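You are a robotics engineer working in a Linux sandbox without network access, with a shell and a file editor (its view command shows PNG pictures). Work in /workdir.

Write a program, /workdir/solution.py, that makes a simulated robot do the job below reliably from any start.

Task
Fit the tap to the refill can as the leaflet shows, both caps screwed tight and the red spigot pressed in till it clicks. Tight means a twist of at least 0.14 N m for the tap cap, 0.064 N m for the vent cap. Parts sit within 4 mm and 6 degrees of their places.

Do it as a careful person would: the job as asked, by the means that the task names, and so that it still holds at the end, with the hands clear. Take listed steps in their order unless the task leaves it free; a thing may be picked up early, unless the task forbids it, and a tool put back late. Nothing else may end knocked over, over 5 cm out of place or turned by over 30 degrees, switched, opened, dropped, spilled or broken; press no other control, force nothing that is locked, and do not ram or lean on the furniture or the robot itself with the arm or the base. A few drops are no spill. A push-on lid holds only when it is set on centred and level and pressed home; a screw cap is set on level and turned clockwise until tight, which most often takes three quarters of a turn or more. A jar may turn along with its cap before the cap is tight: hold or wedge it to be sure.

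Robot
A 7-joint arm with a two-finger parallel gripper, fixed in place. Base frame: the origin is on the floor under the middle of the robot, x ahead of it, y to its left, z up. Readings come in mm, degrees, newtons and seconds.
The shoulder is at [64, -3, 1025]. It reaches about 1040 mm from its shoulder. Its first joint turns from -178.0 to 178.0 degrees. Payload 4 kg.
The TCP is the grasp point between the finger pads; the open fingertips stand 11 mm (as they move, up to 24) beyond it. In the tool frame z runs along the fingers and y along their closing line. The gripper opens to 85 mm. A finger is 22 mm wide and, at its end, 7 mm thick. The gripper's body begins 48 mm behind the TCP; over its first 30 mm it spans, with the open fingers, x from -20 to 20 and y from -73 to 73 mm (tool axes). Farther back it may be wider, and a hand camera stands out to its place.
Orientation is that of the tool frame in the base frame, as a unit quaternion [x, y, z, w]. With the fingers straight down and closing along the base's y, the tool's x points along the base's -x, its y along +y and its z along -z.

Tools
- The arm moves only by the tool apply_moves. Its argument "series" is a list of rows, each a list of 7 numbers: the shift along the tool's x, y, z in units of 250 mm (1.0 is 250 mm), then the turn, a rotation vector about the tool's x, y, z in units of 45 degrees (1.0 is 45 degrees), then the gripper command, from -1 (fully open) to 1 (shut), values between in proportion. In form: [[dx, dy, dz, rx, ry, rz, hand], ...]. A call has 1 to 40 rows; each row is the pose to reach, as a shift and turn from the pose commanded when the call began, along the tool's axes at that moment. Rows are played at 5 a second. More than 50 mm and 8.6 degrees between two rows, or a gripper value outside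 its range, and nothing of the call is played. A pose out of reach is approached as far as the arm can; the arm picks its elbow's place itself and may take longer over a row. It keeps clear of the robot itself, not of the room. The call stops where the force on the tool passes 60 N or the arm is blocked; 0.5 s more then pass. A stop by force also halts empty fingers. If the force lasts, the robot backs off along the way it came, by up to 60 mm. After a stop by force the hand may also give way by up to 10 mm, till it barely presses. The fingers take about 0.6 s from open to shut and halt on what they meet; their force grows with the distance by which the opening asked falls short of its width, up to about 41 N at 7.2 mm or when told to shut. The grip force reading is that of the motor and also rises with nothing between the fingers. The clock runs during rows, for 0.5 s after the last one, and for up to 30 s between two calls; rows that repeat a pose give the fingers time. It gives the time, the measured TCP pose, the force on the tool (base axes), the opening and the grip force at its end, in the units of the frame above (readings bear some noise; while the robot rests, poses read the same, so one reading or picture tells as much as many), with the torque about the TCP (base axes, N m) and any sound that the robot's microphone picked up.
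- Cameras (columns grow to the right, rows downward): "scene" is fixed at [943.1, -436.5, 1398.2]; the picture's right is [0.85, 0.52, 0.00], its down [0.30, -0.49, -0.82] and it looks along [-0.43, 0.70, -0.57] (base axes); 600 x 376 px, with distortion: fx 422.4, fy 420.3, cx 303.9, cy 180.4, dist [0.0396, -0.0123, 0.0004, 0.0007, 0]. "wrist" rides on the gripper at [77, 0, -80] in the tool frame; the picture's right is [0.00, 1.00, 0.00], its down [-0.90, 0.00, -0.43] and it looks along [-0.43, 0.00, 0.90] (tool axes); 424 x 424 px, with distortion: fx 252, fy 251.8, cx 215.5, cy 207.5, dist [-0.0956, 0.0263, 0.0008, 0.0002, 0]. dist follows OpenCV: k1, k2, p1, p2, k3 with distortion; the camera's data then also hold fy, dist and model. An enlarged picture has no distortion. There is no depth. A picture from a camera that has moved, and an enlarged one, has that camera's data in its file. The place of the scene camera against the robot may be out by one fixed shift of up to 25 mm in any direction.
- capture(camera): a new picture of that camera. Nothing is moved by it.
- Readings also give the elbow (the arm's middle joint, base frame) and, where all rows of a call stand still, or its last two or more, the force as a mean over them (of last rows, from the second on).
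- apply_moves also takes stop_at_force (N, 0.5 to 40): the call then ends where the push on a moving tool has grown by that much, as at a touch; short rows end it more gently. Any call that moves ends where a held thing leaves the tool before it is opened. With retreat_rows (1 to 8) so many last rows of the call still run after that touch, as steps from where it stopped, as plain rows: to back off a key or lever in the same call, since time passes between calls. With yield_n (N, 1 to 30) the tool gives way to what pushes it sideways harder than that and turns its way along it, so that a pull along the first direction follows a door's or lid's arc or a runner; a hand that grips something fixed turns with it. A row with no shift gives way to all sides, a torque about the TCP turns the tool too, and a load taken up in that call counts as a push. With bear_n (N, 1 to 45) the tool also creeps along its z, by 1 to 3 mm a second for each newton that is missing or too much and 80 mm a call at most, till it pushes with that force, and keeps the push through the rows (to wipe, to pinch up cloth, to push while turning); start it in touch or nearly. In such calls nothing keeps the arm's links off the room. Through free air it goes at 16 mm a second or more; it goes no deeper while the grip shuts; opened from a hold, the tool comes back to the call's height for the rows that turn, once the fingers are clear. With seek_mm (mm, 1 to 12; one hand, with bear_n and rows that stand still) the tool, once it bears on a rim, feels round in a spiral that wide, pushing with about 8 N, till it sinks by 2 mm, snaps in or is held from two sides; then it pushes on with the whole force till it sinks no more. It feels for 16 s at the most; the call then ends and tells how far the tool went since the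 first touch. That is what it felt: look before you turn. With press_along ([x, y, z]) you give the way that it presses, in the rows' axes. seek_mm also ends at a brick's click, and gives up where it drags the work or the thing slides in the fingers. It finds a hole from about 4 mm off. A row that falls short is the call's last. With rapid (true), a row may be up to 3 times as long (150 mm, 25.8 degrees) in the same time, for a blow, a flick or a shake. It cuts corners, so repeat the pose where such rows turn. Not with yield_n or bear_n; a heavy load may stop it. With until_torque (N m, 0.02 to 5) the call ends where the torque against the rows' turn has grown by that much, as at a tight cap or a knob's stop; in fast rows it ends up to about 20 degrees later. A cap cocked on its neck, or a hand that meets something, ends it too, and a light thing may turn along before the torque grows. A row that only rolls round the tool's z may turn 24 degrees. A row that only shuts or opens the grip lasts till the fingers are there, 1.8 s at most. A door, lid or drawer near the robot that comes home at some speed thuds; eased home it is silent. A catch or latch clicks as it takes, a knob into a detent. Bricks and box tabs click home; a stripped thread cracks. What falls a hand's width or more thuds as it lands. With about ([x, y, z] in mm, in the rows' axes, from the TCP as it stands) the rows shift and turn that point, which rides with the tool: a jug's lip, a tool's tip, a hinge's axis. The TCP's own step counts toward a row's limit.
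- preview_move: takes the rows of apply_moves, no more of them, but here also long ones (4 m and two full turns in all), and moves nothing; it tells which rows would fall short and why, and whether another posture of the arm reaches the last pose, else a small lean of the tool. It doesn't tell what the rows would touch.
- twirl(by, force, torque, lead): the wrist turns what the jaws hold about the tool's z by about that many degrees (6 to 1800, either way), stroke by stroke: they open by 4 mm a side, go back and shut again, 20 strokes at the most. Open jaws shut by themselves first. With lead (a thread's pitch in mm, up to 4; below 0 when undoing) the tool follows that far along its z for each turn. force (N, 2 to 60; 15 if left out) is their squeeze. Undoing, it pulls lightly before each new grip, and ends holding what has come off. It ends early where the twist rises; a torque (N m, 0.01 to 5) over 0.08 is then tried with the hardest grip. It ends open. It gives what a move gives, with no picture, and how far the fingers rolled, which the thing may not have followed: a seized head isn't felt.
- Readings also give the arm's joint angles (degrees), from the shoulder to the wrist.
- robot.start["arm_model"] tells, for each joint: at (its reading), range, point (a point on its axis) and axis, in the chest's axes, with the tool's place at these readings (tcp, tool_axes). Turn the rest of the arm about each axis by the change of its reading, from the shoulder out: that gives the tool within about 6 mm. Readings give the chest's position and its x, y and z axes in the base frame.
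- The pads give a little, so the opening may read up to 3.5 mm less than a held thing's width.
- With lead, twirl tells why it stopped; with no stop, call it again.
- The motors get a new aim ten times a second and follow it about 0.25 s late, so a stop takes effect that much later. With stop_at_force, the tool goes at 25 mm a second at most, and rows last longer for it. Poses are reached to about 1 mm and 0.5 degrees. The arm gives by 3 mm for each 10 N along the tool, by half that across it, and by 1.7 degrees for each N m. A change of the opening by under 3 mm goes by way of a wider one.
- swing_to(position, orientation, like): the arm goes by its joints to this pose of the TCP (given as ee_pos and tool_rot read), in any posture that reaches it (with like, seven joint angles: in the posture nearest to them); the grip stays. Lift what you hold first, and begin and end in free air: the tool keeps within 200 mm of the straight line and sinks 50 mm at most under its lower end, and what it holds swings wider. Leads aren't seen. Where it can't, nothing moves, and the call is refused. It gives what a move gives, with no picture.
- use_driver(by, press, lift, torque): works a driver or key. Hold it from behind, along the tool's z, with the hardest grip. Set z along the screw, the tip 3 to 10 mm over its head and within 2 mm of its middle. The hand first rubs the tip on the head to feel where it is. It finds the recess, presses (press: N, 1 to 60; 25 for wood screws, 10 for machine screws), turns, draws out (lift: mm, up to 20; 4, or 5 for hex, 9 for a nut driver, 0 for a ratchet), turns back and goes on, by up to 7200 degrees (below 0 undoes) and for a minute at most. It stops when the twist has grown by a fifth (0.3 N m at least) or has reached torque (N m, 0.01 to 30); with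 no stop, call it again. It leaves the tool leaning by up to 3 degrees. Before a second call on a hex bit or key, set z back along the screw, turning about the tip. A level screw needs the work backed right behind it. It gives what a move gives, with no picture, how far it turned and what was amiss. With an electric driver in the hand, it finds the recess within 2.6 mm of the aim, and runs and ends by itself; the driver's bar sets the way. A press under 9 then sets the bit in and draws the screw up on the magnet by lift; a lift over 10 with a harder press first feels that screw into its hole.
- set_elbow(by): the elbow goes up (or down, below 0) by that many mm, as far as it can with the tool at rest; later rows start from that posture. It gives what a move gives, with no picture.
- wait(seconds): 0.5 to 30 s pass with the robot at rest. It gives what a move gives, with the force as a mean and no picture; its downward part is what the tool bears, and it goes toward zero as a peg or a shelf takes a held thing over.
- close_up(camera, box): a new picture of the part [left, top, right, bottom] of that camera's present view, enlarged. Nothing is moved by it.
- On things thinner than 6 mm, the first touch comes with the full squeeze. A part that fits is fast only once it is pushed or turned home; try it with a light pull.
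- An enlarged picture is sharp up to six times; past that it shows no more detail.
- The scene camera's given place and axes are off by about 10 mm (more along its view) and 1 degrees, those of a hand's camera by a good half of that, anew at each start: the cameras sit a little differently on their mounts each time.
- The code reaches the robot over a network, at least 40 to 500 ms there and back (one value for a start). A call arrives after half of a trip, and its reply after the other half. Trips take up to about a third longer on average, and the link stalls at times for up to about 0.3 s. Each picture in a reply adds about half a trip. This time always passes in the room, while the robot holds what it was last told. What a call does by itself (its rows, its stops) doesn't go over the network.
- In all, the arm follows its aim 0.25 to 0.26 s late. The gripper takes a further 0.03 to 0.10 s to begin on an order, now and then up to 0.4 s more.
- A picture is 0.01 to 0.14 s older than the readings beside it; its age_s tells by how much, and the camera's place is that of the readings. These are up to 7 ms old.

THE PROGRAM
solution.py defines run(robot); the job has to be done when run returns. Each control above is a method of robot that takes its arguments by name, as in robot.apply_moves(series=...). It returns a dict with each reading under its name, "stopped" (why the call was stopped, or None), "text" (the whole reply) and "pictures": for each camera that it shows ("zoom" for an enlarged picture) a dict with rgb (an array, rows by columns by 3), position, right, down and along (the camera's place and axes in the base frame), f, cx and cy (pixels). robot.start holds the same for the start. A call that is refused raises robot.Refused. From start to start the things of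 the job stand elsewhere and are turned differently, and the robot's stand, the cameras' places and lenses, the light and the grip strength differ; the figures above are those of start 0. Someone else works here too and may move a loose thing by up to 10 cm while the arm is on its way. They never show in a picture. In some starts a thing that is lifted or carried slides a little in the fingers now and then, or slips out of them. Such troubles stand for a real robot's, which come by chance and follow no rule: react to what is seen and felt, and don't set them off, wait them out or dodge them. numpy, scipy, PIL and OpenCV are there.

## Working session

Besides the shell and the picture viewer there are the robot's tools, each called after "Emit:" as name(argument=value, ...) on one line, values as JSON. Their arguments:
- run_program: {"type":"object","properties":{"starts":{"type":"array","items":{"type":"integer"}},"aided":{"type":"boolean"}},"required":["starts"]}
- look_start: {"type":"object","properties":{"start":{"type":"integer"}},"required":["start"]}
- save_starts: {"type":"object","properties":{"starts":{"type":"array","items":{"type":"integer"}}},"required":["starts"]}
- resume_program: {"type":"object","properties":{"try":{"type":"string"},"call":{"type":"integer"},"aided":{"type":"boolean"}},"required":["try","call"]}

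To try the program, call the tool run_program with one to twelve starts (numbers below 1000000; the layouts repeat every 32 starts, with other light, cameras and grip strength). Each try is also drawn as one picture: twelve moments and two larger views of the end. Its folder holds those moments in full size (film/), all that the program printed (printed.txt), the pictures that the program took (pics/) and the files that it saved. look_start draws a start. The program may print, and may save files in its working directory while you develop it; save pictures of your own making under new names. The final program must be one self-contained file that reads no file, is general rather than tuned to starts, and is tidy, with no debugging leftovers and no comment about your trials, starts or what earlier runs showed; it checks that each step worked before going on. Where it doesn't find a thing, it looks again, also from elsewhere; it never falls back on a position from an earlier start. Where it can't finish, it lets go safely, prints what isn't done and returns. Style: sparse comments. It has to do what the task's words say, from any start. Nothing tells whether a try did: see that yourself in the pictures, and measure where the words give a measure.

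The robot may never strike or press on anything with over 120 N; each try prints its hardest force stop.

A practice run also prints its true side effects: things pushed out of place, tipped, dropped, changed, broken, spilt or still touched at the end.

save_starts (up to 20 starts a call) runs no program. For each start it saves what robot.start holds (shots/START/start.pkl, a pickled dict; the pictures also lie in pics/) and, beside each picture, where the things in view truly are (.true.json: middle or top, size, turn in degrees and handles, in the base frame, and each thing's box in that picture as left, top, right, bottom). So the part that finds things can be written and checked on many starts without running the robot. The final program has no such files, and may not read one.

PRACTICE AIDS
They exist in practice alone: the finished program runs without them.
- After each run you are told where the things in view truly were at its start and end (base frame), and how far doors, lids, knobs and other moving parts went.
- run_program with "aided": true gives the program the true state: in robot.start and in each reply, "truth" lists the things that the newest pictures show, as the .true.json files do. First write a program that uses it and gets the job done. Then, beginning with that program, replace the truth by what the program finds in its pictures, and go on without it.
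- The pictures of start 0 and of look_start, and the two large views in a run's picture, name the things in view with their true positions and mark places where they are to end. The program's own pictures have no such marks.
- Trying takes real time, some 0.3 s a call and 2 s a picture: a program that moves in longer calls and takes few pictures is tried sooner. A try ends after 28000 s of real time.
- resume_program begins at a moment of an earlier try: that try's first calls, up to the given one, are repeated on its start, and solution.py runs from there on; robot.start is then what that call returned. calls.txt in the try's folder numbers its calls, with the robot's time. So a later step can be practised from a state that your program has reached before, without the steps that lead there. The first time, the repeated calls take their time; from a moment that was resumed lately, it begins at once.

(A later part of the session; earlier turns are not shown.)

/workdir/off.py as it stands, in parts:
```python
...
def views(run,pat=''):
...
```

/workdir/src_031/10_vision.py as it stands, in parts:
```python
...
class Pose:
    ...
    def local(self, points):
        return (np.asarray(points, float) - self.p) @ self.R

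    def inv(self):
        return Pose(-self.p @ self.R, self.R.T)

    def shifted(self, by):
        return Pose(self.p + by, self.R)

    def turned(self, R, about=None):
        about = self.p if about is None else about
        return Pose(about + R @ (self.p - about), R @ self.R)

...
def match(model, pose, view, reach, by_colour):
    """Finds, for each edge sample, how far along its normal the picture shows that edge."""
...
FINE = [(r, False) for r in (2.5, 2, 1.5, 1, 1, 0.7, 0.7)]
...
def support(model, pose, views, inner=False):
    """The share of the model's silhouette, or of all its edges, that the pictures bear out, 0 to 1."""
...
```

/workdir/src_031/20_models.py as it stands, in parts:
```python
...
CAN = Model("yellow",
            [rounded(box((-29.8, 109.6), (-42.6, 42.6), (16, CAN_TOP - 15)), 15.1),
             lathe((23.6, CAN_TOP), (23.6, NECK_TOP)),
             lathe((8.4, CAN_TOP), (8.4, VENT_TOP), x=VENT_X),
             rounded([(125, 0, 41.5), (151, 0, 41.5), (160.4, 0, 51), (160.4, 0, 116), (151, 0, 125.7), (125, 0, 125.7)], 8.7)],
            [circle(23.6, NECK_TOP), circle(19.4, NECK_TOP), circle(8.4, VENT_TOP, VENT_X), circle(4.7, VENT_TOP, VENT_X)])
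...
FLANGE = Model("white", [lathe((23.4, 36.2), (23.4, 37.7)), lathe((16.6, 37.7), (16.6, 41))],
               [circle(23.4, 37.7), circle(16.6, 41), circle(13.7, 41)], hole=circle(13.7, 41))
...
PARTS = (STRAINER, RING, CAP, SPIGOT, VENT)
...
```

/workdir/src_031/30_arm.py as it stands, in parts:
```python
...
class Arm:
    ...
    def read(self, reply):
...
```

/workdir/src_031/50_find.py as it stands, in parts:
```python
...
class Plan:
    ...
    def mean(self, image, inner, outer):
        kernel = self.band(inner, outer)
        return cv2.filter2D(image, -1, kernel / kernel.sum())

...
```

```bash
cd /workdir; for r in 028_start43 029_start76 032_start104 032_start67 025_start3 029_start70 029_start75 032_start68 032_start79; do echo == $r; awk '/pick tap cap/{f=1} /TURNED/{if(f){print; exit}} f&&/rolled|lowered|regrip/' runs/$r/notes.txt | cut -c1-130 | sed 's/ J .*\]//' | tail -12; done
```

```text
== 028_start43
[349]   lowered [-1.12  0.58  8.84] 0.3 [0.7 0.5 0.2] False
[369]   regrip lean 0 [ 0.    0.   -0.28] -0.7 1.0 0.92
[394]   rolled 295 of 295 [  0.56   0.69 158.65] yaw 100 T -0.04 [-0.2 -2.7  7.8] 56.5 
[410]   regrip lean 0 [0.   0.   0.51] -0.9 1.0 0.91
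[432]   rolled 295 of 295 [ -0.33   0.61 155.16] yaw 165 T -0.07 [-3.  -5.   8.1] 55.8 
[447]   regrip lean 0 [ 0.    0.   -0.17] -0.6 1.0 0.88
[459]   rolled 86 of 86 [ -0.15   0.18 153.79] yaw 78 T 0.03 [-1.2 -2.1  8.1] 55.5 
[462]   rolled 36 of 36 [ -0.07   0.14 153.39] yaw 42 T 0.01 [-2.7 -3.9 12.3] 55.5 
[464]   rolled 18 of 36 [  1.67   1.99 153.  ] yaw 24 T -0.0 [0.7 3.5 0.3] 55.5 STOP
[465]   rolled 2 of 3 [  1.7    2.03 152.9 ] yaw 23 T 0.52 [-2.9 -1.5 17.6] 55.5 
[467]   rolled 2 of 3 [  2.67   2.85 152.7 ] yaw 20 T 0.92 [-1.9 -1.6 17. ] 55.5 
[467] TURNED 729.1394252245129
== 029_start76
[350]   lowered [ 0.3  -0.43  0.05] 0.6 [-0.1  0.1 -0.7] False
[367]   rolled 260 of 260 [  0.37  -0.39 159.65] yaw 135 T 0.05 [-2.4 -2.7  8.1] 56.0 
[386]   regrip lean 0 [ 0.    0.   -0.04] -1.0 0.99 0.87
[412]   rolled 295 of 295 [  0.19  -0.16 155.3 ] yaw -162 T 0.02 [-1.1  1.2  7.2] 54.2 
[429]   regrip lean 0 [0.  0.  0.5] 1.4 0.94 0.83
[449]   rolled 144 of 144 [  0.32  -0.32 153.71] yaw 56 T 0.02 [-1.7 -1.6  9.3] 56.1 
[452]   rolled 35 of 36 [  0.01  -0.64 153.31] yaw 21 T 0.04 [0.1 0.7 0.3] 56.1 STOP
[454]   rolled 2 of 3 [  0.02  -0.61 152.41] yaw 19 T 0.55 [-2.6 -4.8 17.1] 56.1 
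[455]   rolled 3 of 3 [ -0.3  -0.4 150.5] yaw 16 T 0.47 [-3.9 -4.1 17.4] 56.3 
[455] TURNED 733.9654972170252
== 032_start104
[746]   regrip lean 21 [0.   0.   0.58] -1.0 0.98 0.86
[770]   rolled 120 of 120 [  0.27   0.13 154.08] yaw 110 T -0.05 [-2.1 -2.6  7.7] 54.7 
[786]   regrip lean 21 [0.  0.  1.2] 3.3 0.99 0.86
[806]   rolled 105 of 107 [  0.22   1.23 153.29] yaw 8 T -0.02 [0.2 0.2 0.6] 56.5 STOP
[808]   rolled 3 of 3 [  0.16   1.62 152.95] yaw 6 T 0.26 [-3.2 -4.1 15.4] 56.5 
[810]   rolled 3 of 3 [  0.01   2.19 152.05] yaw 2 T 0.07 [-2.3 -4.5 17.7] 55.3 
[812]   rolled 3 of 3 [  0.15   1.97 150.83] yaw -1 T 0.01 [-2.  -4.9 16.7] 55.3 
[815]   rolled 3 of 3 [  0.45   2.52 150.17] yaw -3 T 0.22 [-1.4 -3.9 17.2] 54.2 
[819]   rolled 3 of 3 [ -1.07   2.26 149.96] yaw -6 T 0.56 [-2.3 -4.  17.6] 54.0 
[841]   regrip lean 28 [0.   0.   0.23] 15.5 1.0 0.87
[856]   rolled 2 of 3 [  0.69   0.42 152.58] yaw 8 T 0.44 [-1.6 -4.4 15.2] 56.7 
[856] TURNED 738.7220170056062
== 032_start67
[756]   regrip lean 0 [ 0.    0.   -0.33] 0.9 1.0 0.89
[784]   rolled 190 of 189 [ -0.49   0.84 153.53] yaw 72 T -0.02 [-1.2  6.6  6.3] 56.0 
[788]   rolled 25 of 36 [ -0.22   0.91 153.13] yaw 47 T -0.15 [-0.5  0.  -0.6] 55.8 STOP
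[790]   rolled 3 of 3 [ -0.2    0.95 153.03] yaw 44 T 0.01 [-3.9 -3.1 20. ] 55.8 
[792]   rolled 3 of 3 [ -0.14   1.03 153.03] yaw 42 T 0.03 [-2.6 -4.1 17.1] 55.8 
[794]   rolled 3 of 3 [ -0.22   1.18 152.93] yaw 38 T -0.09 [-2.4 -4.4 17.7] 55.8 
[796]   rolled 3 of 3 [ -0.18   1.16 152.83] yaw 36 T 0.0 [-2.2 -3.4 18.1] 55.8 
[818]   regrip lean 0 [0.   0.   0.11] -1.0 0.99 0.87
[836]   rolled 13 of 36 [  0.27   0.09 152.75] yaw 22 T -0.04 [ 0.5  0.1 -0.5] 55.0 STOP
[839]   rolled 2 of 3 [  0.26   0.08 152.65] yaw 19 T 0.34 [-1.4 -5.7 18.8] 55.0 
[841]   rolled 2 of 3 [ -0.68   2.43 152.95] yaw 17 T 0.75 [-0.6 -3.2 17.3] 55.0 
[841] TURNED 736.8899688342626
== 025_start3
[333]   lowered [-0.05 -0.24 -0.13] 0.5 [-0.8 -0.4  1.3] False
[348]   rolled 225 of 225 [  0.38  -0.68 159.67] yaw 162 T -0.01 [-2.  -2.9  6.6] 54.5 
[367]   regrip lean 0 [0.   0.   0.51] -7.1 0.81 0.92
[394]   rolled 295 of 295 [  0.92  -0.35 156.48] yaw -139 T 0.06 [-1.1 -3.2  8.2] 55.3 
[411]   regrip lean 0 [ 0.    0.   -0.64] 3.1 0.77 0.89
[428]   rolled 147 of 147 [  0.85  -0.63 154.14] yaw 77 T 0.02 [-0.9 -4.4  8.4] 55.9 
[432]   rolled 36 of 36 [  0.77  -0.93 153.34] yaw 41 T 0.04 [-2.9 -5.  14.6] 55.9 
[435]   rolled 36 of 36 [ -0.13  -0.74 152.94] yaw 5 T 0.03 [-3.5 -4.5  9.9] 55.9 
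[438]   rolled 1 of 20 [ -0.83   2.06 152.84] yaw 4 T -0.03 [ 1.4  2.5 -0.3] 55.9 STOP
[439]   rolled 1 of 3 [ -1.02   1.78 152.64] yaw 2 T 0.79 [-1.2 -2.4 18.3] 55.9 
[439] TURNED 739.5456663262121
== 029_start70
[285]   rolled 70 of 70 [  0.03   0.04 162.36] yaw -34 T 0.03 [-4.  -1.3  8.9] 56.5 
[302]   regrip lean 0 [ 0.    0.   -0.05] 0.6 1.0 0.95
[324]   rolled 295 of 295 [ -0.44   0.4  158.21] yaw 32 T 0.04 [-3.2 -3.7  7.7] 57.0 
[340]   regrip lean 0 [ 0.    0.   -0.24] -0.0 1.0 0.93
[362]   rolled 265 of 265 [ -0.31  -0.36 154.17] yaw 127 T -0.01 [-2.4 -3.7  6.9] 55.6 
[378]   regrip lean 0 [0.   0.   0.56] -0.8 1.0 0.94
[391]   rolled 67 of 67 [  0.09   0.16 153.83] yaw 60 T -0.02 [ 1.4 -3.1  5.9] 54.5 
[394]   rolled 36 of 36 [  0.2    0.28 153.33] yaw 24 T -0.06 [-1.7 -6.9 11.6] 54.2 
[396]   rolled 16 of 36 [  0.19   1.11 153.03] yaw 8 T 0.13 [0.2 2.5 0.5] 54.2 STOP
[398]   rolled 2 of 3 [  0.26   1.07 152.93] yaw 5 T 0.41 [-3.7 -0.6 14.7] 54.2 
[399]   rolled 3 of 3 [  0.49   1.77 152.73] yaw 2 T 0.54 [-3.4 -2.  17.7] 54.6 
[399] TURNED 748.3718898557609
== 029_start75
[300]   lowered [0.58 0.83 3.37] 0.4 [ 0.   0.6 -0.3] False
[324]   regrip lean 0 [ 0.    0.   -0.39] 0.9 0.97 0.92
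[349]   rolled 295 of 295 [ -0.49  -0.25 158.87] yaw 102 T 0.01 [ 0.3 -4.3  8.7] 57.1 
[367]   regrip lean 0 [0.   0.   0.32] -0.3 0.99 0.92
[393]   rolled 295 of 295 [ -0.47  -0.46 154.99] yaw 167 T -0.01 [-0.8 -4.6  7.1] 55.6 
[409]   regrip lean 0 [ 0.    0.   -0.25] -0.7 1.0 0.86
[421]   rolled 68 of 68 [  0.46  -0.6  153.44] yaw 99 T 0.03 [-0.2 -0.9  8.9] 55.6 
[424]   rolled 36 of 36 [  0.39  -1.06 152.94] yaw 63 T 0.07 [-1.4 -4.8 12.1] 55.6 
[428]   rolled 36 of 36 [  0.35  -0.29 152.64] yaw 27 T 0.04 [-0.2 -4.9 12.1] 55.6 
[430]   rolled 17 of 36 [  0.68   0.29 152.44] yaw 9 T -0.06 [0.8 1.6 0.2] 54.9 STOP
[432]   rolled 1 of 3 [  0.69   0.82 152.13] yaw 8 T 0.61 [-2.4 -1.4 18.8] 54.5 
[432] TURNED 746.9962555827033
== 032_start68
[501]   regrip lean 0 [0.   0.   0.26] 1.3 0.99 0.89
[537]   rolled 275 of 275 [  0.47   0.38 156.47] yaw -78 T 0.06 [-1.2  0.4  6.6] 56.1 
[562]   regrip lean 0 [ 0.    0.   -0.37] -0.4 1.0 0.9
[590]   rolled 165 of 166 [ -0.31   0.28 153.8 ] yaw 117 T -0.02 [-1.6 -1.2  7.7] 53.8 
[594]   rolled 36 of 36 [ -0.18   0.26 153.2 ] yaw 81 T 0.03 [-2.2 -0.5  9.9] 53.8 
[601]   rolled 36 of 36 [  0.49  -0.09 152.7 ] yaw 45 T -0.05 [-2.3 -2.4 13.7] 54.5 
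[607]   rolled 36 of 36 [  0.     0.31 152.2 ] yaw 9 T -0.03 [-1.8 -1.5 10.6] 53.8 
[612]   rolled 2 of 20 [  0.02  -1.29 152.1 ] yaw 7 T -0.27 [0.7 0.4 0.3] 53.8 STOP
[614]   rolled 1 of 3 [  0.81   0.69 151.9 ] yaw 6 T 0.17 [-1.  -5.2 13.7] 54.2 
[616]   rolled 3 of 3 [  1.21   2.15 151.7 ] yaw 3 T 0.25 [-0.4 -2.  16. ] 54.2 
[618]   rolled 3 of 3 [  1.31   2.86 151.4 ] yaw 0 T 0.84 [ 0.5 -1.6 16.6] 54.2 
[618] TURNED 749.9244638527974
== 032_start79
[920]   rolled 140 of 140 [  1.19   2.52 160.15] yaw 41 T 0.02 [-3.3 -5.   7.6] 56.6 
[937]   regrip lean 14 [0.   0.   0.82] 2.1 0.93 0.84
[957]   rolled 85 of 85 [  0.93   1.92 159.79] yaw -42 T 0.02 [-6.7 -2.2  7.8] 56.9 
[973]   regrip lean 7 [ 0.    0.   -0.56] -6.3 0.7 0.83
[996]   rolled 125 of 125 [  2.45   2.5  157.65] yaw -173 T 0.05 [-6.3 -4.6  7.9] 57.0 
[1013]   regrip lean 14 [0.   0.   0.18] 4.0 0.61 0.83
[1035]   rolled 150 of 150 [ -0.65   2.93 155.83] yaw 41 T 0.01 [-3.5 -2.9  6.4] 55.4 
[1054]   regrip lean 7 [ 0.    0.   -2.04] 2.5 1.0 0.83
[1073]   rolled 36 of 36 [  0.46   0.9  153.2 ] yaw 8 T 0.07 [0.  2.3 2.4] 56.6 STOP
[1075]   rolled 2 of 3 [  0.29   1.02 153.11] yaw 6 T 0.46 [-3.7 -0.9 15.7] 56.6 
[1077]   rolled 3 of 3 [ -0.78   1.3  153.02] yaw 3 T 0.56 [-5.1 -1.7 16.6] 56.6 
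[1077] TURNED 751.6377748866644
```

```bash
cd /workdir; cat vm.py; python3 vm.py 32:64 'study|examine|regrip' 6 250 400 1000
```

```text
# vm.py RUN regex [cols] [size] [t0 t1]: montage of kept views with fitted outlines -> v/m.png
import pickle,sys,re,glob,numpy as np
from PIL import Image,ImageDraw
nc=int(sys.argv[3]) if len(sys.argv)>3 else 5; S=int(sys.argv[4]) if len(sys.argv)>4 else 300
t0,t1=(float(sys.argv[5]),float(sys.argv[6])) if len(sys.argv)>5 else (0,1e9)
sel=[]
for r in sys.argv[1].split(','):
    log=pickle.load(open(glob.glob('/workdir/runs/%03d_start%s/views.pkl'%(int(r.split(':')[0]),(r+':*').split(':')[1]))[0],'rb'))
    sel+=[(r,i,l) for i,l in enumerate(log) if re.search(sys.argv[2],l['name']) and t0<=l['t']<=t1]
M=Image.new('RGB',(S*nc,S*((len(sel)+nc-1)//nc)))
for j,(r,i,l) in enumerate(sel):
    rgb=l['rgb'].copy();H,W=rgb.shape[:2];b=np.unpackbits(l['blind'])[:H*W].reshape(H,W)>0
    rgb[b]=rgb[b]*0.8+[0,25,40]
    k=S/W;im=Image.fromarray(rgb).resize((S,int(H*k)),Image.LANCZOS);d=ImageDraw.Draw(im)
    for dots in l['dots'][-2:]:
        for x,y in dots: d.point(((x+.5)*k,(y+.5)*k),fill=(0,255,0))
    d.text((3,3),f"{r}:{i} {l['name']} t{l['t']:.0f}",fill=(255,0,255));M.paste(im,((j%nc)*S,(j//nc)*S))
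M.save('/workdir/v/m.png')
```

View /workdir/v/m.png

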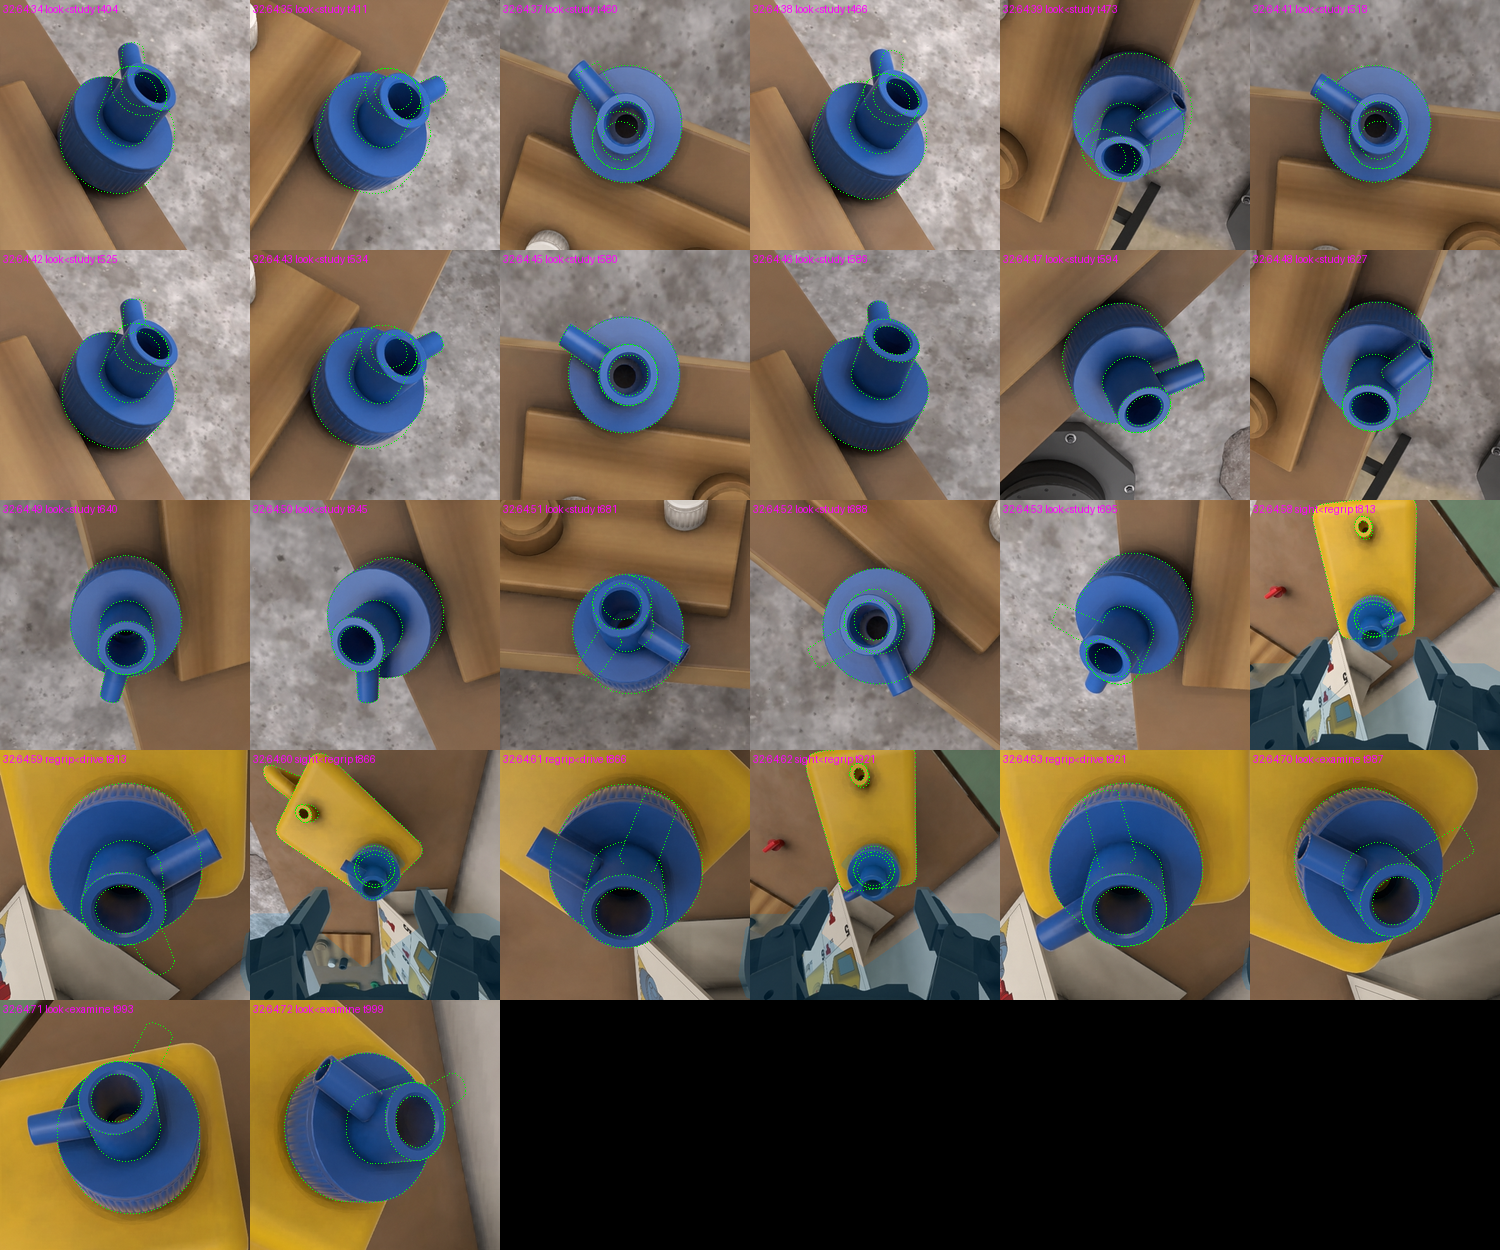

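```bash
cd /workdir; grep -v "travel [0-9]\|candidate\|carry [0-9]" runs/032_start79/notes.txt | awk -F'[][]' '$2<1130' | cut -c1-170
```

```text
[24] CAL 4125 3996 [-0.15  1.82 -9.22  3.29  0.99  5.83] [0.1  0.2  0.1  0.15 0.07 0.07]
[24] can [671.5  290.47 738.42] -135.7 overlap 0.88
[24] leaflet 76 [796.   243.38 738.42] -44.8 30.5
[24]   board 0.058 [758.69 120.45 738.42] 136.5
[102] !! ['travel', 'look']  {'out of reach, approached as far as the arm can': 'row 1'}
[102] can [671.92 290.96 739.22] -135.81 sup [0.75, 0.93, 0.82]
[130]   recognise strainer [801.77  56.1  770.75] tilt 0.6 yaw -9 sup 0.8 ov 0.92 sh 0.98
[130]   holds 87 2.1
[130] pick strainer lean 14 w 47 tool lean 14 roll 119
[150]   hover [-1.41  0.72  0.  ] 0.93 0.94
[156]   gripped 46.5 14.3 [0.07 0.24 0.45]
[159]   in hand [ 0.34 -1.94  0.93] [ 0.71 -0.28 -0.26] 0.89 0.86 0.95 46.5
[180]   in hand [ 0.2   0.07 -0.21] [-0.25  0.11  0.18] 0.94 0.86 0.94 46.5
[180]   target [-0.7   0.07  0.  ] 0.17 0.66 0.77
[189]   lowered [ 0.86 -0.94  8.71] 0.2 [-1.3  0.4  0.4] False
[214] examine strainer [ -1.48   1.61 138.46] tilt 9.2 yaw -3.7 0.76 0.97
[214]   holds 204 0.9
[214] pick strainer lean 7 w 47 tool lean 3 roll -60
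[223]   hover [ 1.12 -1.79  0.  ] 0.73 0.95
[230] !! ['grip', 'pick'] stopped in row 3: the held thing left the tool; the commanded pose is now the measured one 
[230]   gripped 42.2 0.1 [-0.01  0.11 -0.02]
[254]   recognise strainer [672.88 290.21 890.71] tilt 0.2 yaw -3 sup 0.71 ov 0.63 sh 0.67
[254]   holds 50 6.2
[254] pick strainer lean 7 w 47 tool lean 7 roll -83
[280]   hover [-0.39 -0.8   0.  ] 0.93 0.66
[286]   gripped 47.4 21.5 [-2.71 -1.84  1.51]
[289]   in hand [0.18 1.11 0.2 ] [-0.19 -0.84 -0.13] 1.0 0.94 0.85 46.7
[295]   in hand [-0.03  0.01  0.04] [-0.02 -0.01 -0.17] 1.0 0.93 0.86 46.7
[295]   target [ 0.99 -1.55  0.  ] -0.34 0.88 0.78
[306]   lowered [0.12 0.64 1.13] 0.3 [-0.1 -0.4  0.3] False
[328] examine strainer [ -0.8    0.47 131.3 ] tilt 1.5 yaw 2.5 0.78 0.95
[350]   recognise sealing ring [687.52 105.69 763.34] tilt 5.8 yaw -68 sup 0.83 ov 0.67 sh 0.95
[350]   holds 164 3.4
[350] pick sealing ring lean 7 w 46 tool lean 1 roll -34
[364]   hover [-0.74 -1.18  0.  ] 0.94 0.91
[370]   gripped 45.2 16.2 [0.   0.03 0.08]
[373]   in hand [-0.87 -1.62 -0.79] [ 7.46 -7.71  6.43] 0.85 0.82 0.95 45.2
[416]   in hand [ 0.32 -0.02 -0.53] [-0.16 -0.04  6.79] 0.96 0.85 0.97 45.2
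[416]   target [ 1.72 -0.67  0.  ] -0.07 0.84 0.67
[426]   lowered [ 0.95 -0.36  4.53] 1.1 [0.5 0.1 1. ] False
[445] examine sealing ring [  0.18  -0.11 169.92] tilt 3.0 yaw -11.4 0.82 0.97
[463]   centred 47.5 [-1.85 -0.06  0.11]
[477]   patted [ 2.16 -0.55  1.13] [-0.2 -0.6  1.1]
[498] examine sealing ring [ -1.47   0.22 168.93] tilt 0.4 yaw -13.5 0.96 0.97
[518]   recognise tap cap [733.23 175.24 773.49] tilt 0.4 yaw -45 sup 0.67 ov 0.94 sh 0.95
[518]   holds 5 6.0
[518] pick tap cap lean 36 w 57 tool lean 36 roll 105
[557]   hover [ 0.49 -0.18  0.  ] 0.99 0.99
[564]   gripped 57.0 34.5 [ 0.15 -0.11 -0.19]
[567]   in hand [ 0.59  0.92 -0.61] [0.3  0.07 0.1 ] 1.0 1.0 0.9 57.0
[589]   in hand [ 0.7  -0.12  0.29] [ 1.31  0.   -1.78] 1.0 1.0 0.84 56.3
[589]   target [ 1.23 -1.46  0.  ] -0.37 0.94 0.88
[593]   in hand [-0.06  0.02  0.05] [ 0.04 -0.1  -0.26] 1.0 1.0 0.84 56.3
[593]   target [ 0.83 -2.02  0.  ] -0.47 0.87 0.9
[600]   lowered [-1.54  1.24  3.87] 0.1 [-0.6  0.1  0.9] False
[619] !! ['press', 'deliver']  {'the tool went since the first touch': [4.4, -2.8, -0.1]}
[619]   press 4 {'seek_mm': 4} [ -2.2    6.6  163.48] [-0.18 -0.25  3.24]  time: 619.0
tool_rot: [0.939, 0.14, 0.312, -0.044]
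ft_force: [-0.7, 2.2, 3.4]
mean force: [-0.18, -0.25, 3.24]
ft_torque: [0.34, -0.02, -0.01]
gripper_width: 56.3
gripper_force: 25.8
the tool went since the first touch: [4.4
[627]   rolled 75 of 75 [ -0.55   6.73 162.58] yaw -40 T 0.01 [-3.8 -0.9  6.3] 55.9 J [ 67.  -81.3] 
[644]   target [ 3.25 -2.94  0.  ] -1.38 0.72 0.51
[665] can [677.01 288.88 739.1 ] -138.02 sup [0.6, 0.88, 0.29]
[683] can [677.63 288.4  739.39] -138.1 overlap 0.72
[705] can [677.23 288.94 738.49] -137.51 sup [0.7, 0.88, 0.41]
[730] can [676.81 288.64 737.88] -137.8 overlap 0.8
[752] can [677.46 288.02 738.76] -137.59 sup [0.75, 0.75, 0.81]
[775] examine tap cap [  1.19  -0.18 162.83] tilt 0.2 yaw -38.0 0.73 0.89
[790]   target [0.54 1.7  0.  ] 0.24 0.9 0.53
[790]   regrip lean 7 [0.   0.   1.11] -7.6 0.47 0.83
[790]    check [-0.81  0.09  0.  ] 0.84
[816]   rolled 140 of 140 [  0.78   2.27 161.46] yaw 174 T -0.0 [-4.6 -3.5  6.3] 56.8 J [ 20.9 -67.6] 
[835]   target [1.76 1.94 0.  ] -0.05 0.95 0.53
[835]   regrip lean 7 [0.   0.   0.87] 7.2 0.59 0.82
[835]    check [-0.68  0.14  0.  ] 0.67
[857] can [679.16 290.34 738.77] -137.9 sup [0.57, 0.85, 0.57]
[882] examine tap cap [ -0.37   0.35 159.98] tilt 0.2 yaw -177.6 0.85 0.89
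[898]   target [0.57 1.23 0.  ] 0.45 0.98 0.53
[898]   regrip lean 7 [0.   0.   2.16] -1.0 0.62 0.82
[898]    check [-0.62  0.06  0.  ] 0.76
[920]   rolled 140 of 140 [  1.19   2.52 160.15] yaw 41 T 0.02 [-3.3 -5.   7.6] 56.6 J [ 25.5 -68.1] 
[937]   target [2.28 0.58 0.  ] -0.12 0.96 0.51
[937]   regrip lean 14 [0.   0.   0.82] 2.1 0.93 0.84
[937]    check [-0.18 -0.13  0.  ] 0.99
[957]   rolled 85 of 85 [  0.93   1.92 159.79] yaw -42 T 0.02 [-6.7 -2.2  7.8] 56.9 J [ 33.6 -71.2] 
[973]   target [0.71 1.46 0.  ] -0.1 0.93 0.54
[973]   regrip lean 7 [ 0.    0.   -0.56] -6.3 0.7 0.83
[973]    check [-0.41 -0.14  0.  ] 0.97
[996]   rolled 125 of 125 [  2.45   2.5  157.65] yaw -173 T 0.05 [-6.3 -4.6  7.9] 57.0 J [ 35.6 -58.3] 
[1013]   target [0.07 0.14 0.  ] 0.17 0.86 0.57
[1013]   regrip lean 14 [0.   0.   0.18] 4.0 0.61 0.83
[1013]    check [-0.67 -0.14  0.  ] 0.82
[1035]   rolled 150 of 150 [ -0.65   2.93 155.83] yaw 41 T 0.01 [-3.5 -2.9  6.4] 55.4 J [ 48.6 -70.5] 
[1054]   target [ 2.04 -1.26  0.  ] -0.78 0.98 0.48
[1054]   regrip lean 7 [ 0.    0.   -2.04] 2.5 1.0 0.83
[1054]    check [-0.12  0.11  0.  ] 1.0
[1073] !! ['roll_cap', 'drive'] stopped in row 10: the torque grew by the amount asked; the commanded pose is now the meas 
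[1073]   rolled 36 of 36 [  0.46   0.9  153.2 ] yaw 8 T 0.07 [0.  2.3 2.4] 56.6 J [ 38.2 -14. ] STOP
[1075]   rolled 2 of 3 [  0.29   1.02 153.11] yaw 6 T 0.46 [-3.7 -0.9 15.7] 56.6 J [ 38.6 -16.1] 
[1077]   rolled 3 of 3 [ -0.78   1.3  153.02] yaw 3 T 0.56 [-5.1 -1.7 16.6] 56.6 J [ 39.2 -19. ] 
[1077] TURNED 751.6377748866644
[1099] can [685.76 292.56 738.3 ] -139.61 sup [0.69, 0.84, 0.32]
[1116] can [684.83 293.15 738.11] -140.0 overlap 0.76
```

```bash
cd /workdir; cat > t35.py <<'E'
# model-based check of the mount: joint fit over study/examine/can triples
exec(open('/workdir/off.py').read())
import sys
M={p.name:p for p in PARTS};M['can']=CAN;M['flange']=FLANGE
def groups(run):
    vs=views(run,'look<(study|examine|measure_can)');g={}
    for v in vs:
        if v.marks:
            n,p,R=v.marks[0];g.setdefault((n,tuple(p)),[M[n],Pose(p,R),[]])[2].append(v)
    return [x for x in g.values() if len(x[2])==3 and support(*x)>0.55]
def adjust(G,mount,rounds=(2,1.5,1,1,.7,.7)):
    G=[list(g) for g in G]
    for reach in rounds:
        rows=[];miss=[];w=[]
        for k,(model,pose,vs) in enumerate(G):
            for v in vs:
                v.pose=v.given@mount
                m=match(model,pose,v,reach,False)
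                if not m or not len(m['miss']): continue
                world=pose(m['points']);c=v.pose.local(world)
                pull=np.c_[m['normals'],-(m['normals']*c[:,:2]).sum(1)/c[:,2]]*v.f/c[:,2:]/m['scale']
                pw=pull@v.pose.R.T
                J=np.zeros((len(c),6+6*len(G)))
                J[:,:6]=-np.c_[pull,np.cross(c,pull)/1000]
                J[:,6+6*k:12+6*k]=np.c_[pw,np.cross(world-pose(model.middle),pw)/model.radius]
                rows.append(J);miss.append(m['miss']);w.append(m['strength'])
        J,miss,w=np.vstack(rows),np.concatenate(miss),np.concatenate(w);s=np.zeros(J.shape[1])
        for width in (1,.5,.25):
            ww=w/(1+((miss-J@s)/(width*reach))**2)
            s=np.linalg.solve(J.T@(J*ww[:,None])+0.05*np.eye(len(s)),J.T@(ww*miss))
        mount=mount@Pose(s[:3],Rot.from_rotvec(s[3:6]/1000).as_matrix())
        for k,g in enumerate(G):
            t=s[6+6*k:12+6*k];g[1]=g[1].turned(Rot.from_rotvec(t[3:]/g[0].radius).as_matrix(),g[1](g[0].middle)).shifted(t[:3])
    for g in G:
        for v in g[2]: v.pose=v.given@mount
    return mount,G
def six(m): return np.r_[m.p,Rot.from_matrix(m.R).as_rotvec()*1000].round(1)
if __name__=='__main__':
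  for run in sys.argv[1:]:
    G=groups(run);v=G[0][2][0];m0=v.given.inv()@v.pose
    before=np.array([support(*g) for g in G])
    m,G2=adjust(G,m0)
    d=m0.inv()@m
    print(run,len(G),six(m0),'delta',six(d),'at 130/240',(d([0,0,130])-[0,0,130]).round(1),(d([0,0,240])-[0,0,240]).round(1),'sup %.2f -> %.2f'%(before.mean(),np.mean([support(*g) for g in G2])),flush=True)
E
python3 t35.py 32:79 32:64 32:67 32:68 32:104 29:70 29:71 29:73 29:75 29:76 29:77 28:34 28:43 28:45 28:46 26:13 26:15 26:36 26:40 26:7
```

```text
32:79 25 [-0.1  1.8 -9.2  3.3  1.   5.8] delta [-0.2  0.2  0.1 -2.8 -0.5 -1. ] at 130/240 [-0.3  0.5  0.1] [-0.3  0.8  0.1] sup 0.75 -> 0.90
32:64 19 [ 5.6  7.2  9.1 -0.1 -5.6  1.8] delta [ 0.2  0.4  0.2 -0.6 -1.   2.6] at 130/240 [0.1 0.4 0.2] [-0.   0.5  0.2] sup 0.83 -> 0.89
32:67 16 [-2.   0.7 -7.5 -3.8  6.5  3.8] delta [ 0.6 -0.5  1.6  1.  -0.6  0. ] at 130/240 [ 0.5 -0.6  1.6] [ 0.4 -0.7  1.6] sup 0.82 -> 0.95
32:68 15 [-1.5  4.3 -3.4  1.9 10.3 -3.5] delta [ 0.4  0.2 -0.2  0.9 -0.6 -0.5] at 130/240 [ 0.4  0.1 -0.2] [ 0.3  0.  -0.2] sup 0.93 -> 0.95
32:104 15 [ -0.2  -1.1 -12.3   2.5   4.8   0.6] delta [ 0.6 -0.7  0.5 -1.6 -2.3 -1.1] at 130/240 [ 0.3 -0.5  0.5] [ 0.  -0.3  0.5] sup 0.95 -> 0.96
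29:70 15 [-2.1  0.2  0.2 -5.8 -3.  -1.9] delta [-0.5 -0.5  0.1 -2.3  2.8 -7.5] at 130/240 [-0.1 -0.2  0.1] [0.2 0.1 0.1] sup 0.91 -> 0.96
29:71 15 [-0.9  6.4 -9.5  7.5 -3.4 10.4] delta [-0.3  0.7 -1.8 -1.3  1.2 -0.6] at 130/240 [-0.2  0.8 -1.8] [-0.   1.  -1.8] sup 0.88 -> 0.97
29:73 15 [ 0.2 -3.7  7.3 -0.6  3.3 -0.5] delta [-0.2 -0.2 -0.5 -1.4  1.6 -0.2] at 130/240 [-0.   0.  -0.5] [ 0.2  0.2 -0.5] sup 0.96 -> 0.96
29:75 16 [ 3.3 -0.1 -8.3 -3.6 -3.2  4. ] delta [-0.2  0.3 -0.3 -0.8 -0.9 -0.6] at 130/240 [-0.3  0.4 -0.3] [-0.4  0.4 -0.3] sup 0.89 -> 0.94
29:76 14 [-2.2 -1.5  0.6  8.   0.2  7.5] delta [ 0.3 -0.6  0.3 -1.3 -0.4 -1.7] at 130/240 [ 0.3 -0.4  0.3] [ 0.2 -0.3  0.3] sup 0.91 -> 0.93
29:77 19 [ 1.7  4.6 -8.3 -6.4  4.1 -9.1] delta [-0.1 -0.6  1.3  0.1  2.3 -3. ] at 130/240 [ 0.2 -0.6  1.3] [ 0.4 -0.6  1.3] sup 0.87 -> 0.90
28:34 25 [-8.9  0.8 -1.5 -0.2 -9.3 10.7] delta [-0.3  0.2 -0.  -1.4 -0.4  2. ] at 130/240 [-0.3  0.4 -0. ] [-0.4  0.5 -0. ] sup 0.88 -> 0.96
28:43 21 [ 10.1   3.8   3.5  -0.1 -16.1   8.8] delta [ 0.8 -0.8  0.  -2.  -3.3  1.5] at 130/240 [ 0.3 -0.6  0. ] [-0.  -0.4  0. ] sup 0.94 -> 0.96
28:45 19 [  2.    3.2 -14.    9.6   1.6  -9.9] delta [ 0.2 -0.4  0.9 -0.9 -0.5  0.3] at 130/240 [ 0.2 -0.3  0.9] [ 0.1 -0.2  0.9] sup 0.93 -> 0.95
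28:46 15 [ 4.6 -4.9 -7.1 -4.3 -3.3  0.9] delta [ 0.3 -0.3  0.2 -3.4 -1.7 -2.7] at 130/240 [0.1 0.1 0.2] [-0.1  0.5  0.2] sup 0.89 -> 0.93
26:13 25 [-1.2 -2.4 -2.2 -8.7  0.9 -0. ] delta [-0.1 -0.5  0.7 -1.4  1.   1.8] at 130/240 [-0.  -0.3  0.7] [ 0.1 -0.2  0.7] sup 0.91 -> 0.95
26:15 16 [-1.7  9.3  3.6  0.3  6.8 -8.6] delta [ 0.4 -0.7 -0.4 -2.4  0.8 -1.6] at 130/240 [ 0.5 -0.4 -0.4] [ 0.6 -0.1 -0.4] sup 0.88 -> 0.95
26:36 16 [-8.7  3.  -3.5  0.6 -3.   1. ] delta [ 0.6 -0.2 -0.8 -1.5 -1.1 -1.1] at 130/240 [ 0.4 -0.  -0.8] [ 0.3  0.1 -0.8] sup 0.89 -> 0.92
26:40 17 [-3.   1.8  2.6 -1.4  4.3 -4.9] delta [ 0.6 -1.   0.1 -1.4  0.1 -1.7] at 130/240 [ 0.7 -0.8  0.1] [ 0.7 -0.7  0.1] sup 0.86 -> 0.97
26:7 28 [-2.9 -2.6 -5.9  2.5  3.4 -1.5] delta [-0.2 -0.6  0.3 -1.6 -0.3  2.7] at 130/240 [-0.2 -0.4  0.3] [-0.2 -0.2  0.3] sup 0.92 -> 0.93
```

```bash
cd /workdir; cp -r src src_032
cat > t36.py <<'E'
exec(open('/workdir/t35.py').read().split("if __name__")[0])
def step(model,pose,vs,mount,info):
    moved=np.zeros(12);prior=np.diag(np.r_[np.full(6,.15),np.zeros(6)]);prior[6:,6:]=info
    for reach,_ in FINE:
        rows=[];miss=[];w=[]
        for v in vs:
            v.pose=v.given@mount
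            m=match(model,pose,v,reach,False)
            if not m or not len(m['miss']): continue
            world=pose(m['points']);c=v.pose.local(world)
            pull=np.c_[m['normals'],-(m['normals']*c[:,:2]).sum(1)/c[:,2]]*v.f/c[:,2:]/m['scale'];pw=pull@v.pose.R.T
            rows.append(np.c_[pw,np.cross(world-pose(model.middle),pw)/model.radius,-pull,-np.cross(c,pull)/1000]);miss.append(m['miss']);w.append(m['strength'])
        J,miss,w=np.vstack(rows),np.concatenate(miss),np.concatenate(w);s=np.zeros(12)
        for width in (1,.5,.25):
            ww=w/(1+((miss-J@s)/(width*reach))**2);H=J.T@(J*ww[:,None])+prior
            s=np.linalg.solve(H,J.T@(ww*miss)-prior@np.r_[np.zeros(6),moved[6:]])
        moved+=s
        mount=mount@Pose(s[6:9],Rot.from_rotvec(s[9:]/1000).as_matrix())
        pose=pose.turned(Rot.from_rotvec(s[3:6]/model.radius).as_matrix(),pose(model.middle)).shifted(s[:3])
    for v in vs: v.pose=v.given@mount
    return pose,mount,np.linalg.inv(np.linalg.inv(H)[6:,6:])
R='32:79 32:64 32:67 32:68 32:104 29:70 29:71 29:73 29:75 29:76 29:77 28:34 28:43 28:45 28:46 26:13 26:15 26:36 26:40 26:7'.split()
E={}
for run in R:
    G=groups(run);v=G[0][2][0];m0=v.given.inv()@v.pose
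    mb,_=adjust(G,m0)
    for k in (0.3,1,3):
        mount,info=m0,k*np.diag([12,12,4.5,1.1,1.1,.6]);errs=[]
        def err(m): d=mb.inv()@m;a=d([0,0,180])-[0,0,180];return [np.hypot(a[0],a[1]),abs(a[2])]
        errs.append(err(mount))
        for model,pose,vs in G[:7]:
            p,m,i=step(model,pose,vs,mount,info)
            if min(support(model,p,[v]) for v in vs)>0.7: mount,info=m,i
            errs.append(err(mount))
        E.setdefault(k,[]).append(errs)
    print(run,np.array(E[1][-1]).T.round(1).tolist(),flush=True)
for k in E: print(k,np.sqrt((np.array(E[k])**2).mean(0)).T.round(2),np.array(E[k]).max(0).T.round(2),sep='\n')
E
python3 t36.py
```

```text
32:79 [[0.7, 0.2, 0.2, 0.2, 0.1, 0.1, 0.1, 0.1], [0.1, 0.2, 0.1, 0.2, 0.3, 0.3, 0.3, 0.3]]
32:64 [[0.5, 0.1, 0.0, 0.1, 0.2, 0.2, 0.1, 0.1], [0.2, 0.2, 0.2, 0.2, 0.1, 0.1, 0.1, 0.1]]
32:67 [[0.8, 0.4, 0.2, 0.2, 0.2, 0.2, 0.2, 0.2], [1.6, 1.0, 0.7, 0.7, 0.6, 0.6, 0.5, 0.5]]
32:68 [[0.3, 0.5, 0.3, 0.2, 0.2, 0.2, 0.2, 0.2], [0.2, 0.5, 0.3, 0.3, 0.3, 0.3, 0.3, 0.3]]
32:104 [[0.4, 0.5, 0.5, 0.3, 0.3, 0.3, 0.3, 0.3], [0.5, 0.1, 0.1, 0.0, 0.0, 0.0, 0.0, 0.0]]
29:70 [[0.1, 0.3, 0.3, 0.3, 0.3, 0.3, 0.3, 0.3], [0.1, 0.2, 0.2, 0.0, 0.0, 0.0, 0.0, 0.0]]
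29:71 [[0.9, 0.3, 0.3, 0.3, 0.2, 0.2, 0.2, 0.2], [1.8, 0.6, 0.5, 0.4, 0.4, 0.4, 0.4, 0.4]]
29:73 [[0.1, 0.3, 0.1, 0.1, 0.1, 0.1, 0.1, 0.0], [0.5, 0.3, 0.3, 0.2, 0.2, 0.2, 0.2, 0.2]]
29:75 [[0.5, 0.3, 0.2, 0.1, 0.1, 0.1, 0.1, 0.1], [0.3, 0.4, 0.2, 0.2, 0.2, 0.2, 0.2, 0.2]]
29:76 [[0.5, 0.3, 0.2, 0.2, 0.2, 0.2, 0.2, 0.2], [0.3, 0.2, 0.1, 0.2, 0.1, 0.1, 0.1, 0.1]]
29:77 [[0.6, 0.6, 0.5, 0.2, 0.3, 0.3, 0.3, 0.3], [1.3, 1.3, 1.0, 0.8, 0.8, 0.7, 0.7, 0.7]]
28:34 [[0.6, 0.2, 0.1, 0.1, 0.1, 0.1, 0.1, 0.1], [0.0, 0.1, 0.2, 0.1, 0.1, 0.1, 0.1, 0.1]]
28:43 [[0.5, 0.4, 0.2, 0.2, 0.1, 0.1, 0.1, 0.1], [0.0, 0.2, 0.2, 0.2, 0.2, 0.2, 0.2, 0.2]]
28:45 [[0.3, 0.3, 0.3, 0.3, 0.2, 0.2, 0.2, 0.2], [0.9, 0.2, 0.3, 0.3, 0.2, 0.2, 0.2, 0.2]]
28:46 [[0.3, 0.2, 0.4, 0.3, 0.3, 0.3, 0.3, 0.3], [0.2, 0.3, 0.0, 0.1, 0.1, 0.1, 0.1, 0.1]]
26:13 [[0.3, 0.3, 0.3, 0.2, 0.2, 0.2, 0.2, 0.2], [0.7, 0.2, 0.1, 0.1, 0.0, 0.0, 0.1, 0.1]]
26:15 [[0.6, 0.2, 0.2, 0.1, 0.1, 0.1, 0.1, 0.1], [0.4, 0.3, 0.3, 0.2, 0.1, 0.2, 0.2, 0.2]]
26:36 [[0.4, 0.4, 0.3, 0.2, 0.2, 0.2, 0.2, 0.2], [0.8, 0.7, 0.6, 0.5, 0.5, 0.5, 0.5, 0.5]]
26:40 [[1.0, 0.7, 0.5, 0.5, 0.5, 0.3, 0.3, 0.3], [0.1, 0.1, 0.0, 0.0, 0.0, 0.0, 0.0, 0.0]]
26:7 [[0.4, 0.4, 0.4, 0.3, 0.3, 0.3, 0.3, 0.3], [0.3, 0.2, 0.2, 0.2, 0.1, 0.1, 0.1, 0.1]]
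0.3
[[0.54 0.32 0.26 0.2  0.19 0.18 0.17 0.16]
 [0.72 0.32 0.24 0.21 0.2  0.19 0.18 0.17]]
[[1.02 0.52 0.59 0.42 0.41 0.39 0.38 0.32]
 [1.75 0.72 0.55 0.45 0.43 0.43 0.43 0.4 ]]
1
[[0.54 0.38 0.3  0.25 0.24 0.22 0.21 0.21]
 [0.72 0.47 0.37 0.32 0.31 0.29 0.28 0.28]]
[[1.02 0.66 0.5  0.5  0.47 0.34 0.35 0.34]
 [1.75 1.29 1.01 0.81 0.82 0.72 0.7  0.72]]
3
[[0.54 0.45 0.37 0.33 0.31 0.29 0.28 0.28]
 [0.72 0.61 0.55 0.51 0.48 0.47 0.47 0.46]]
[[1.02 0.88 0.75 0.71 0.68 0.53 0.5  0.47]
 [1.75 1.45 1.23 1.18 1.1  1.1  1.08 1.06]]
```

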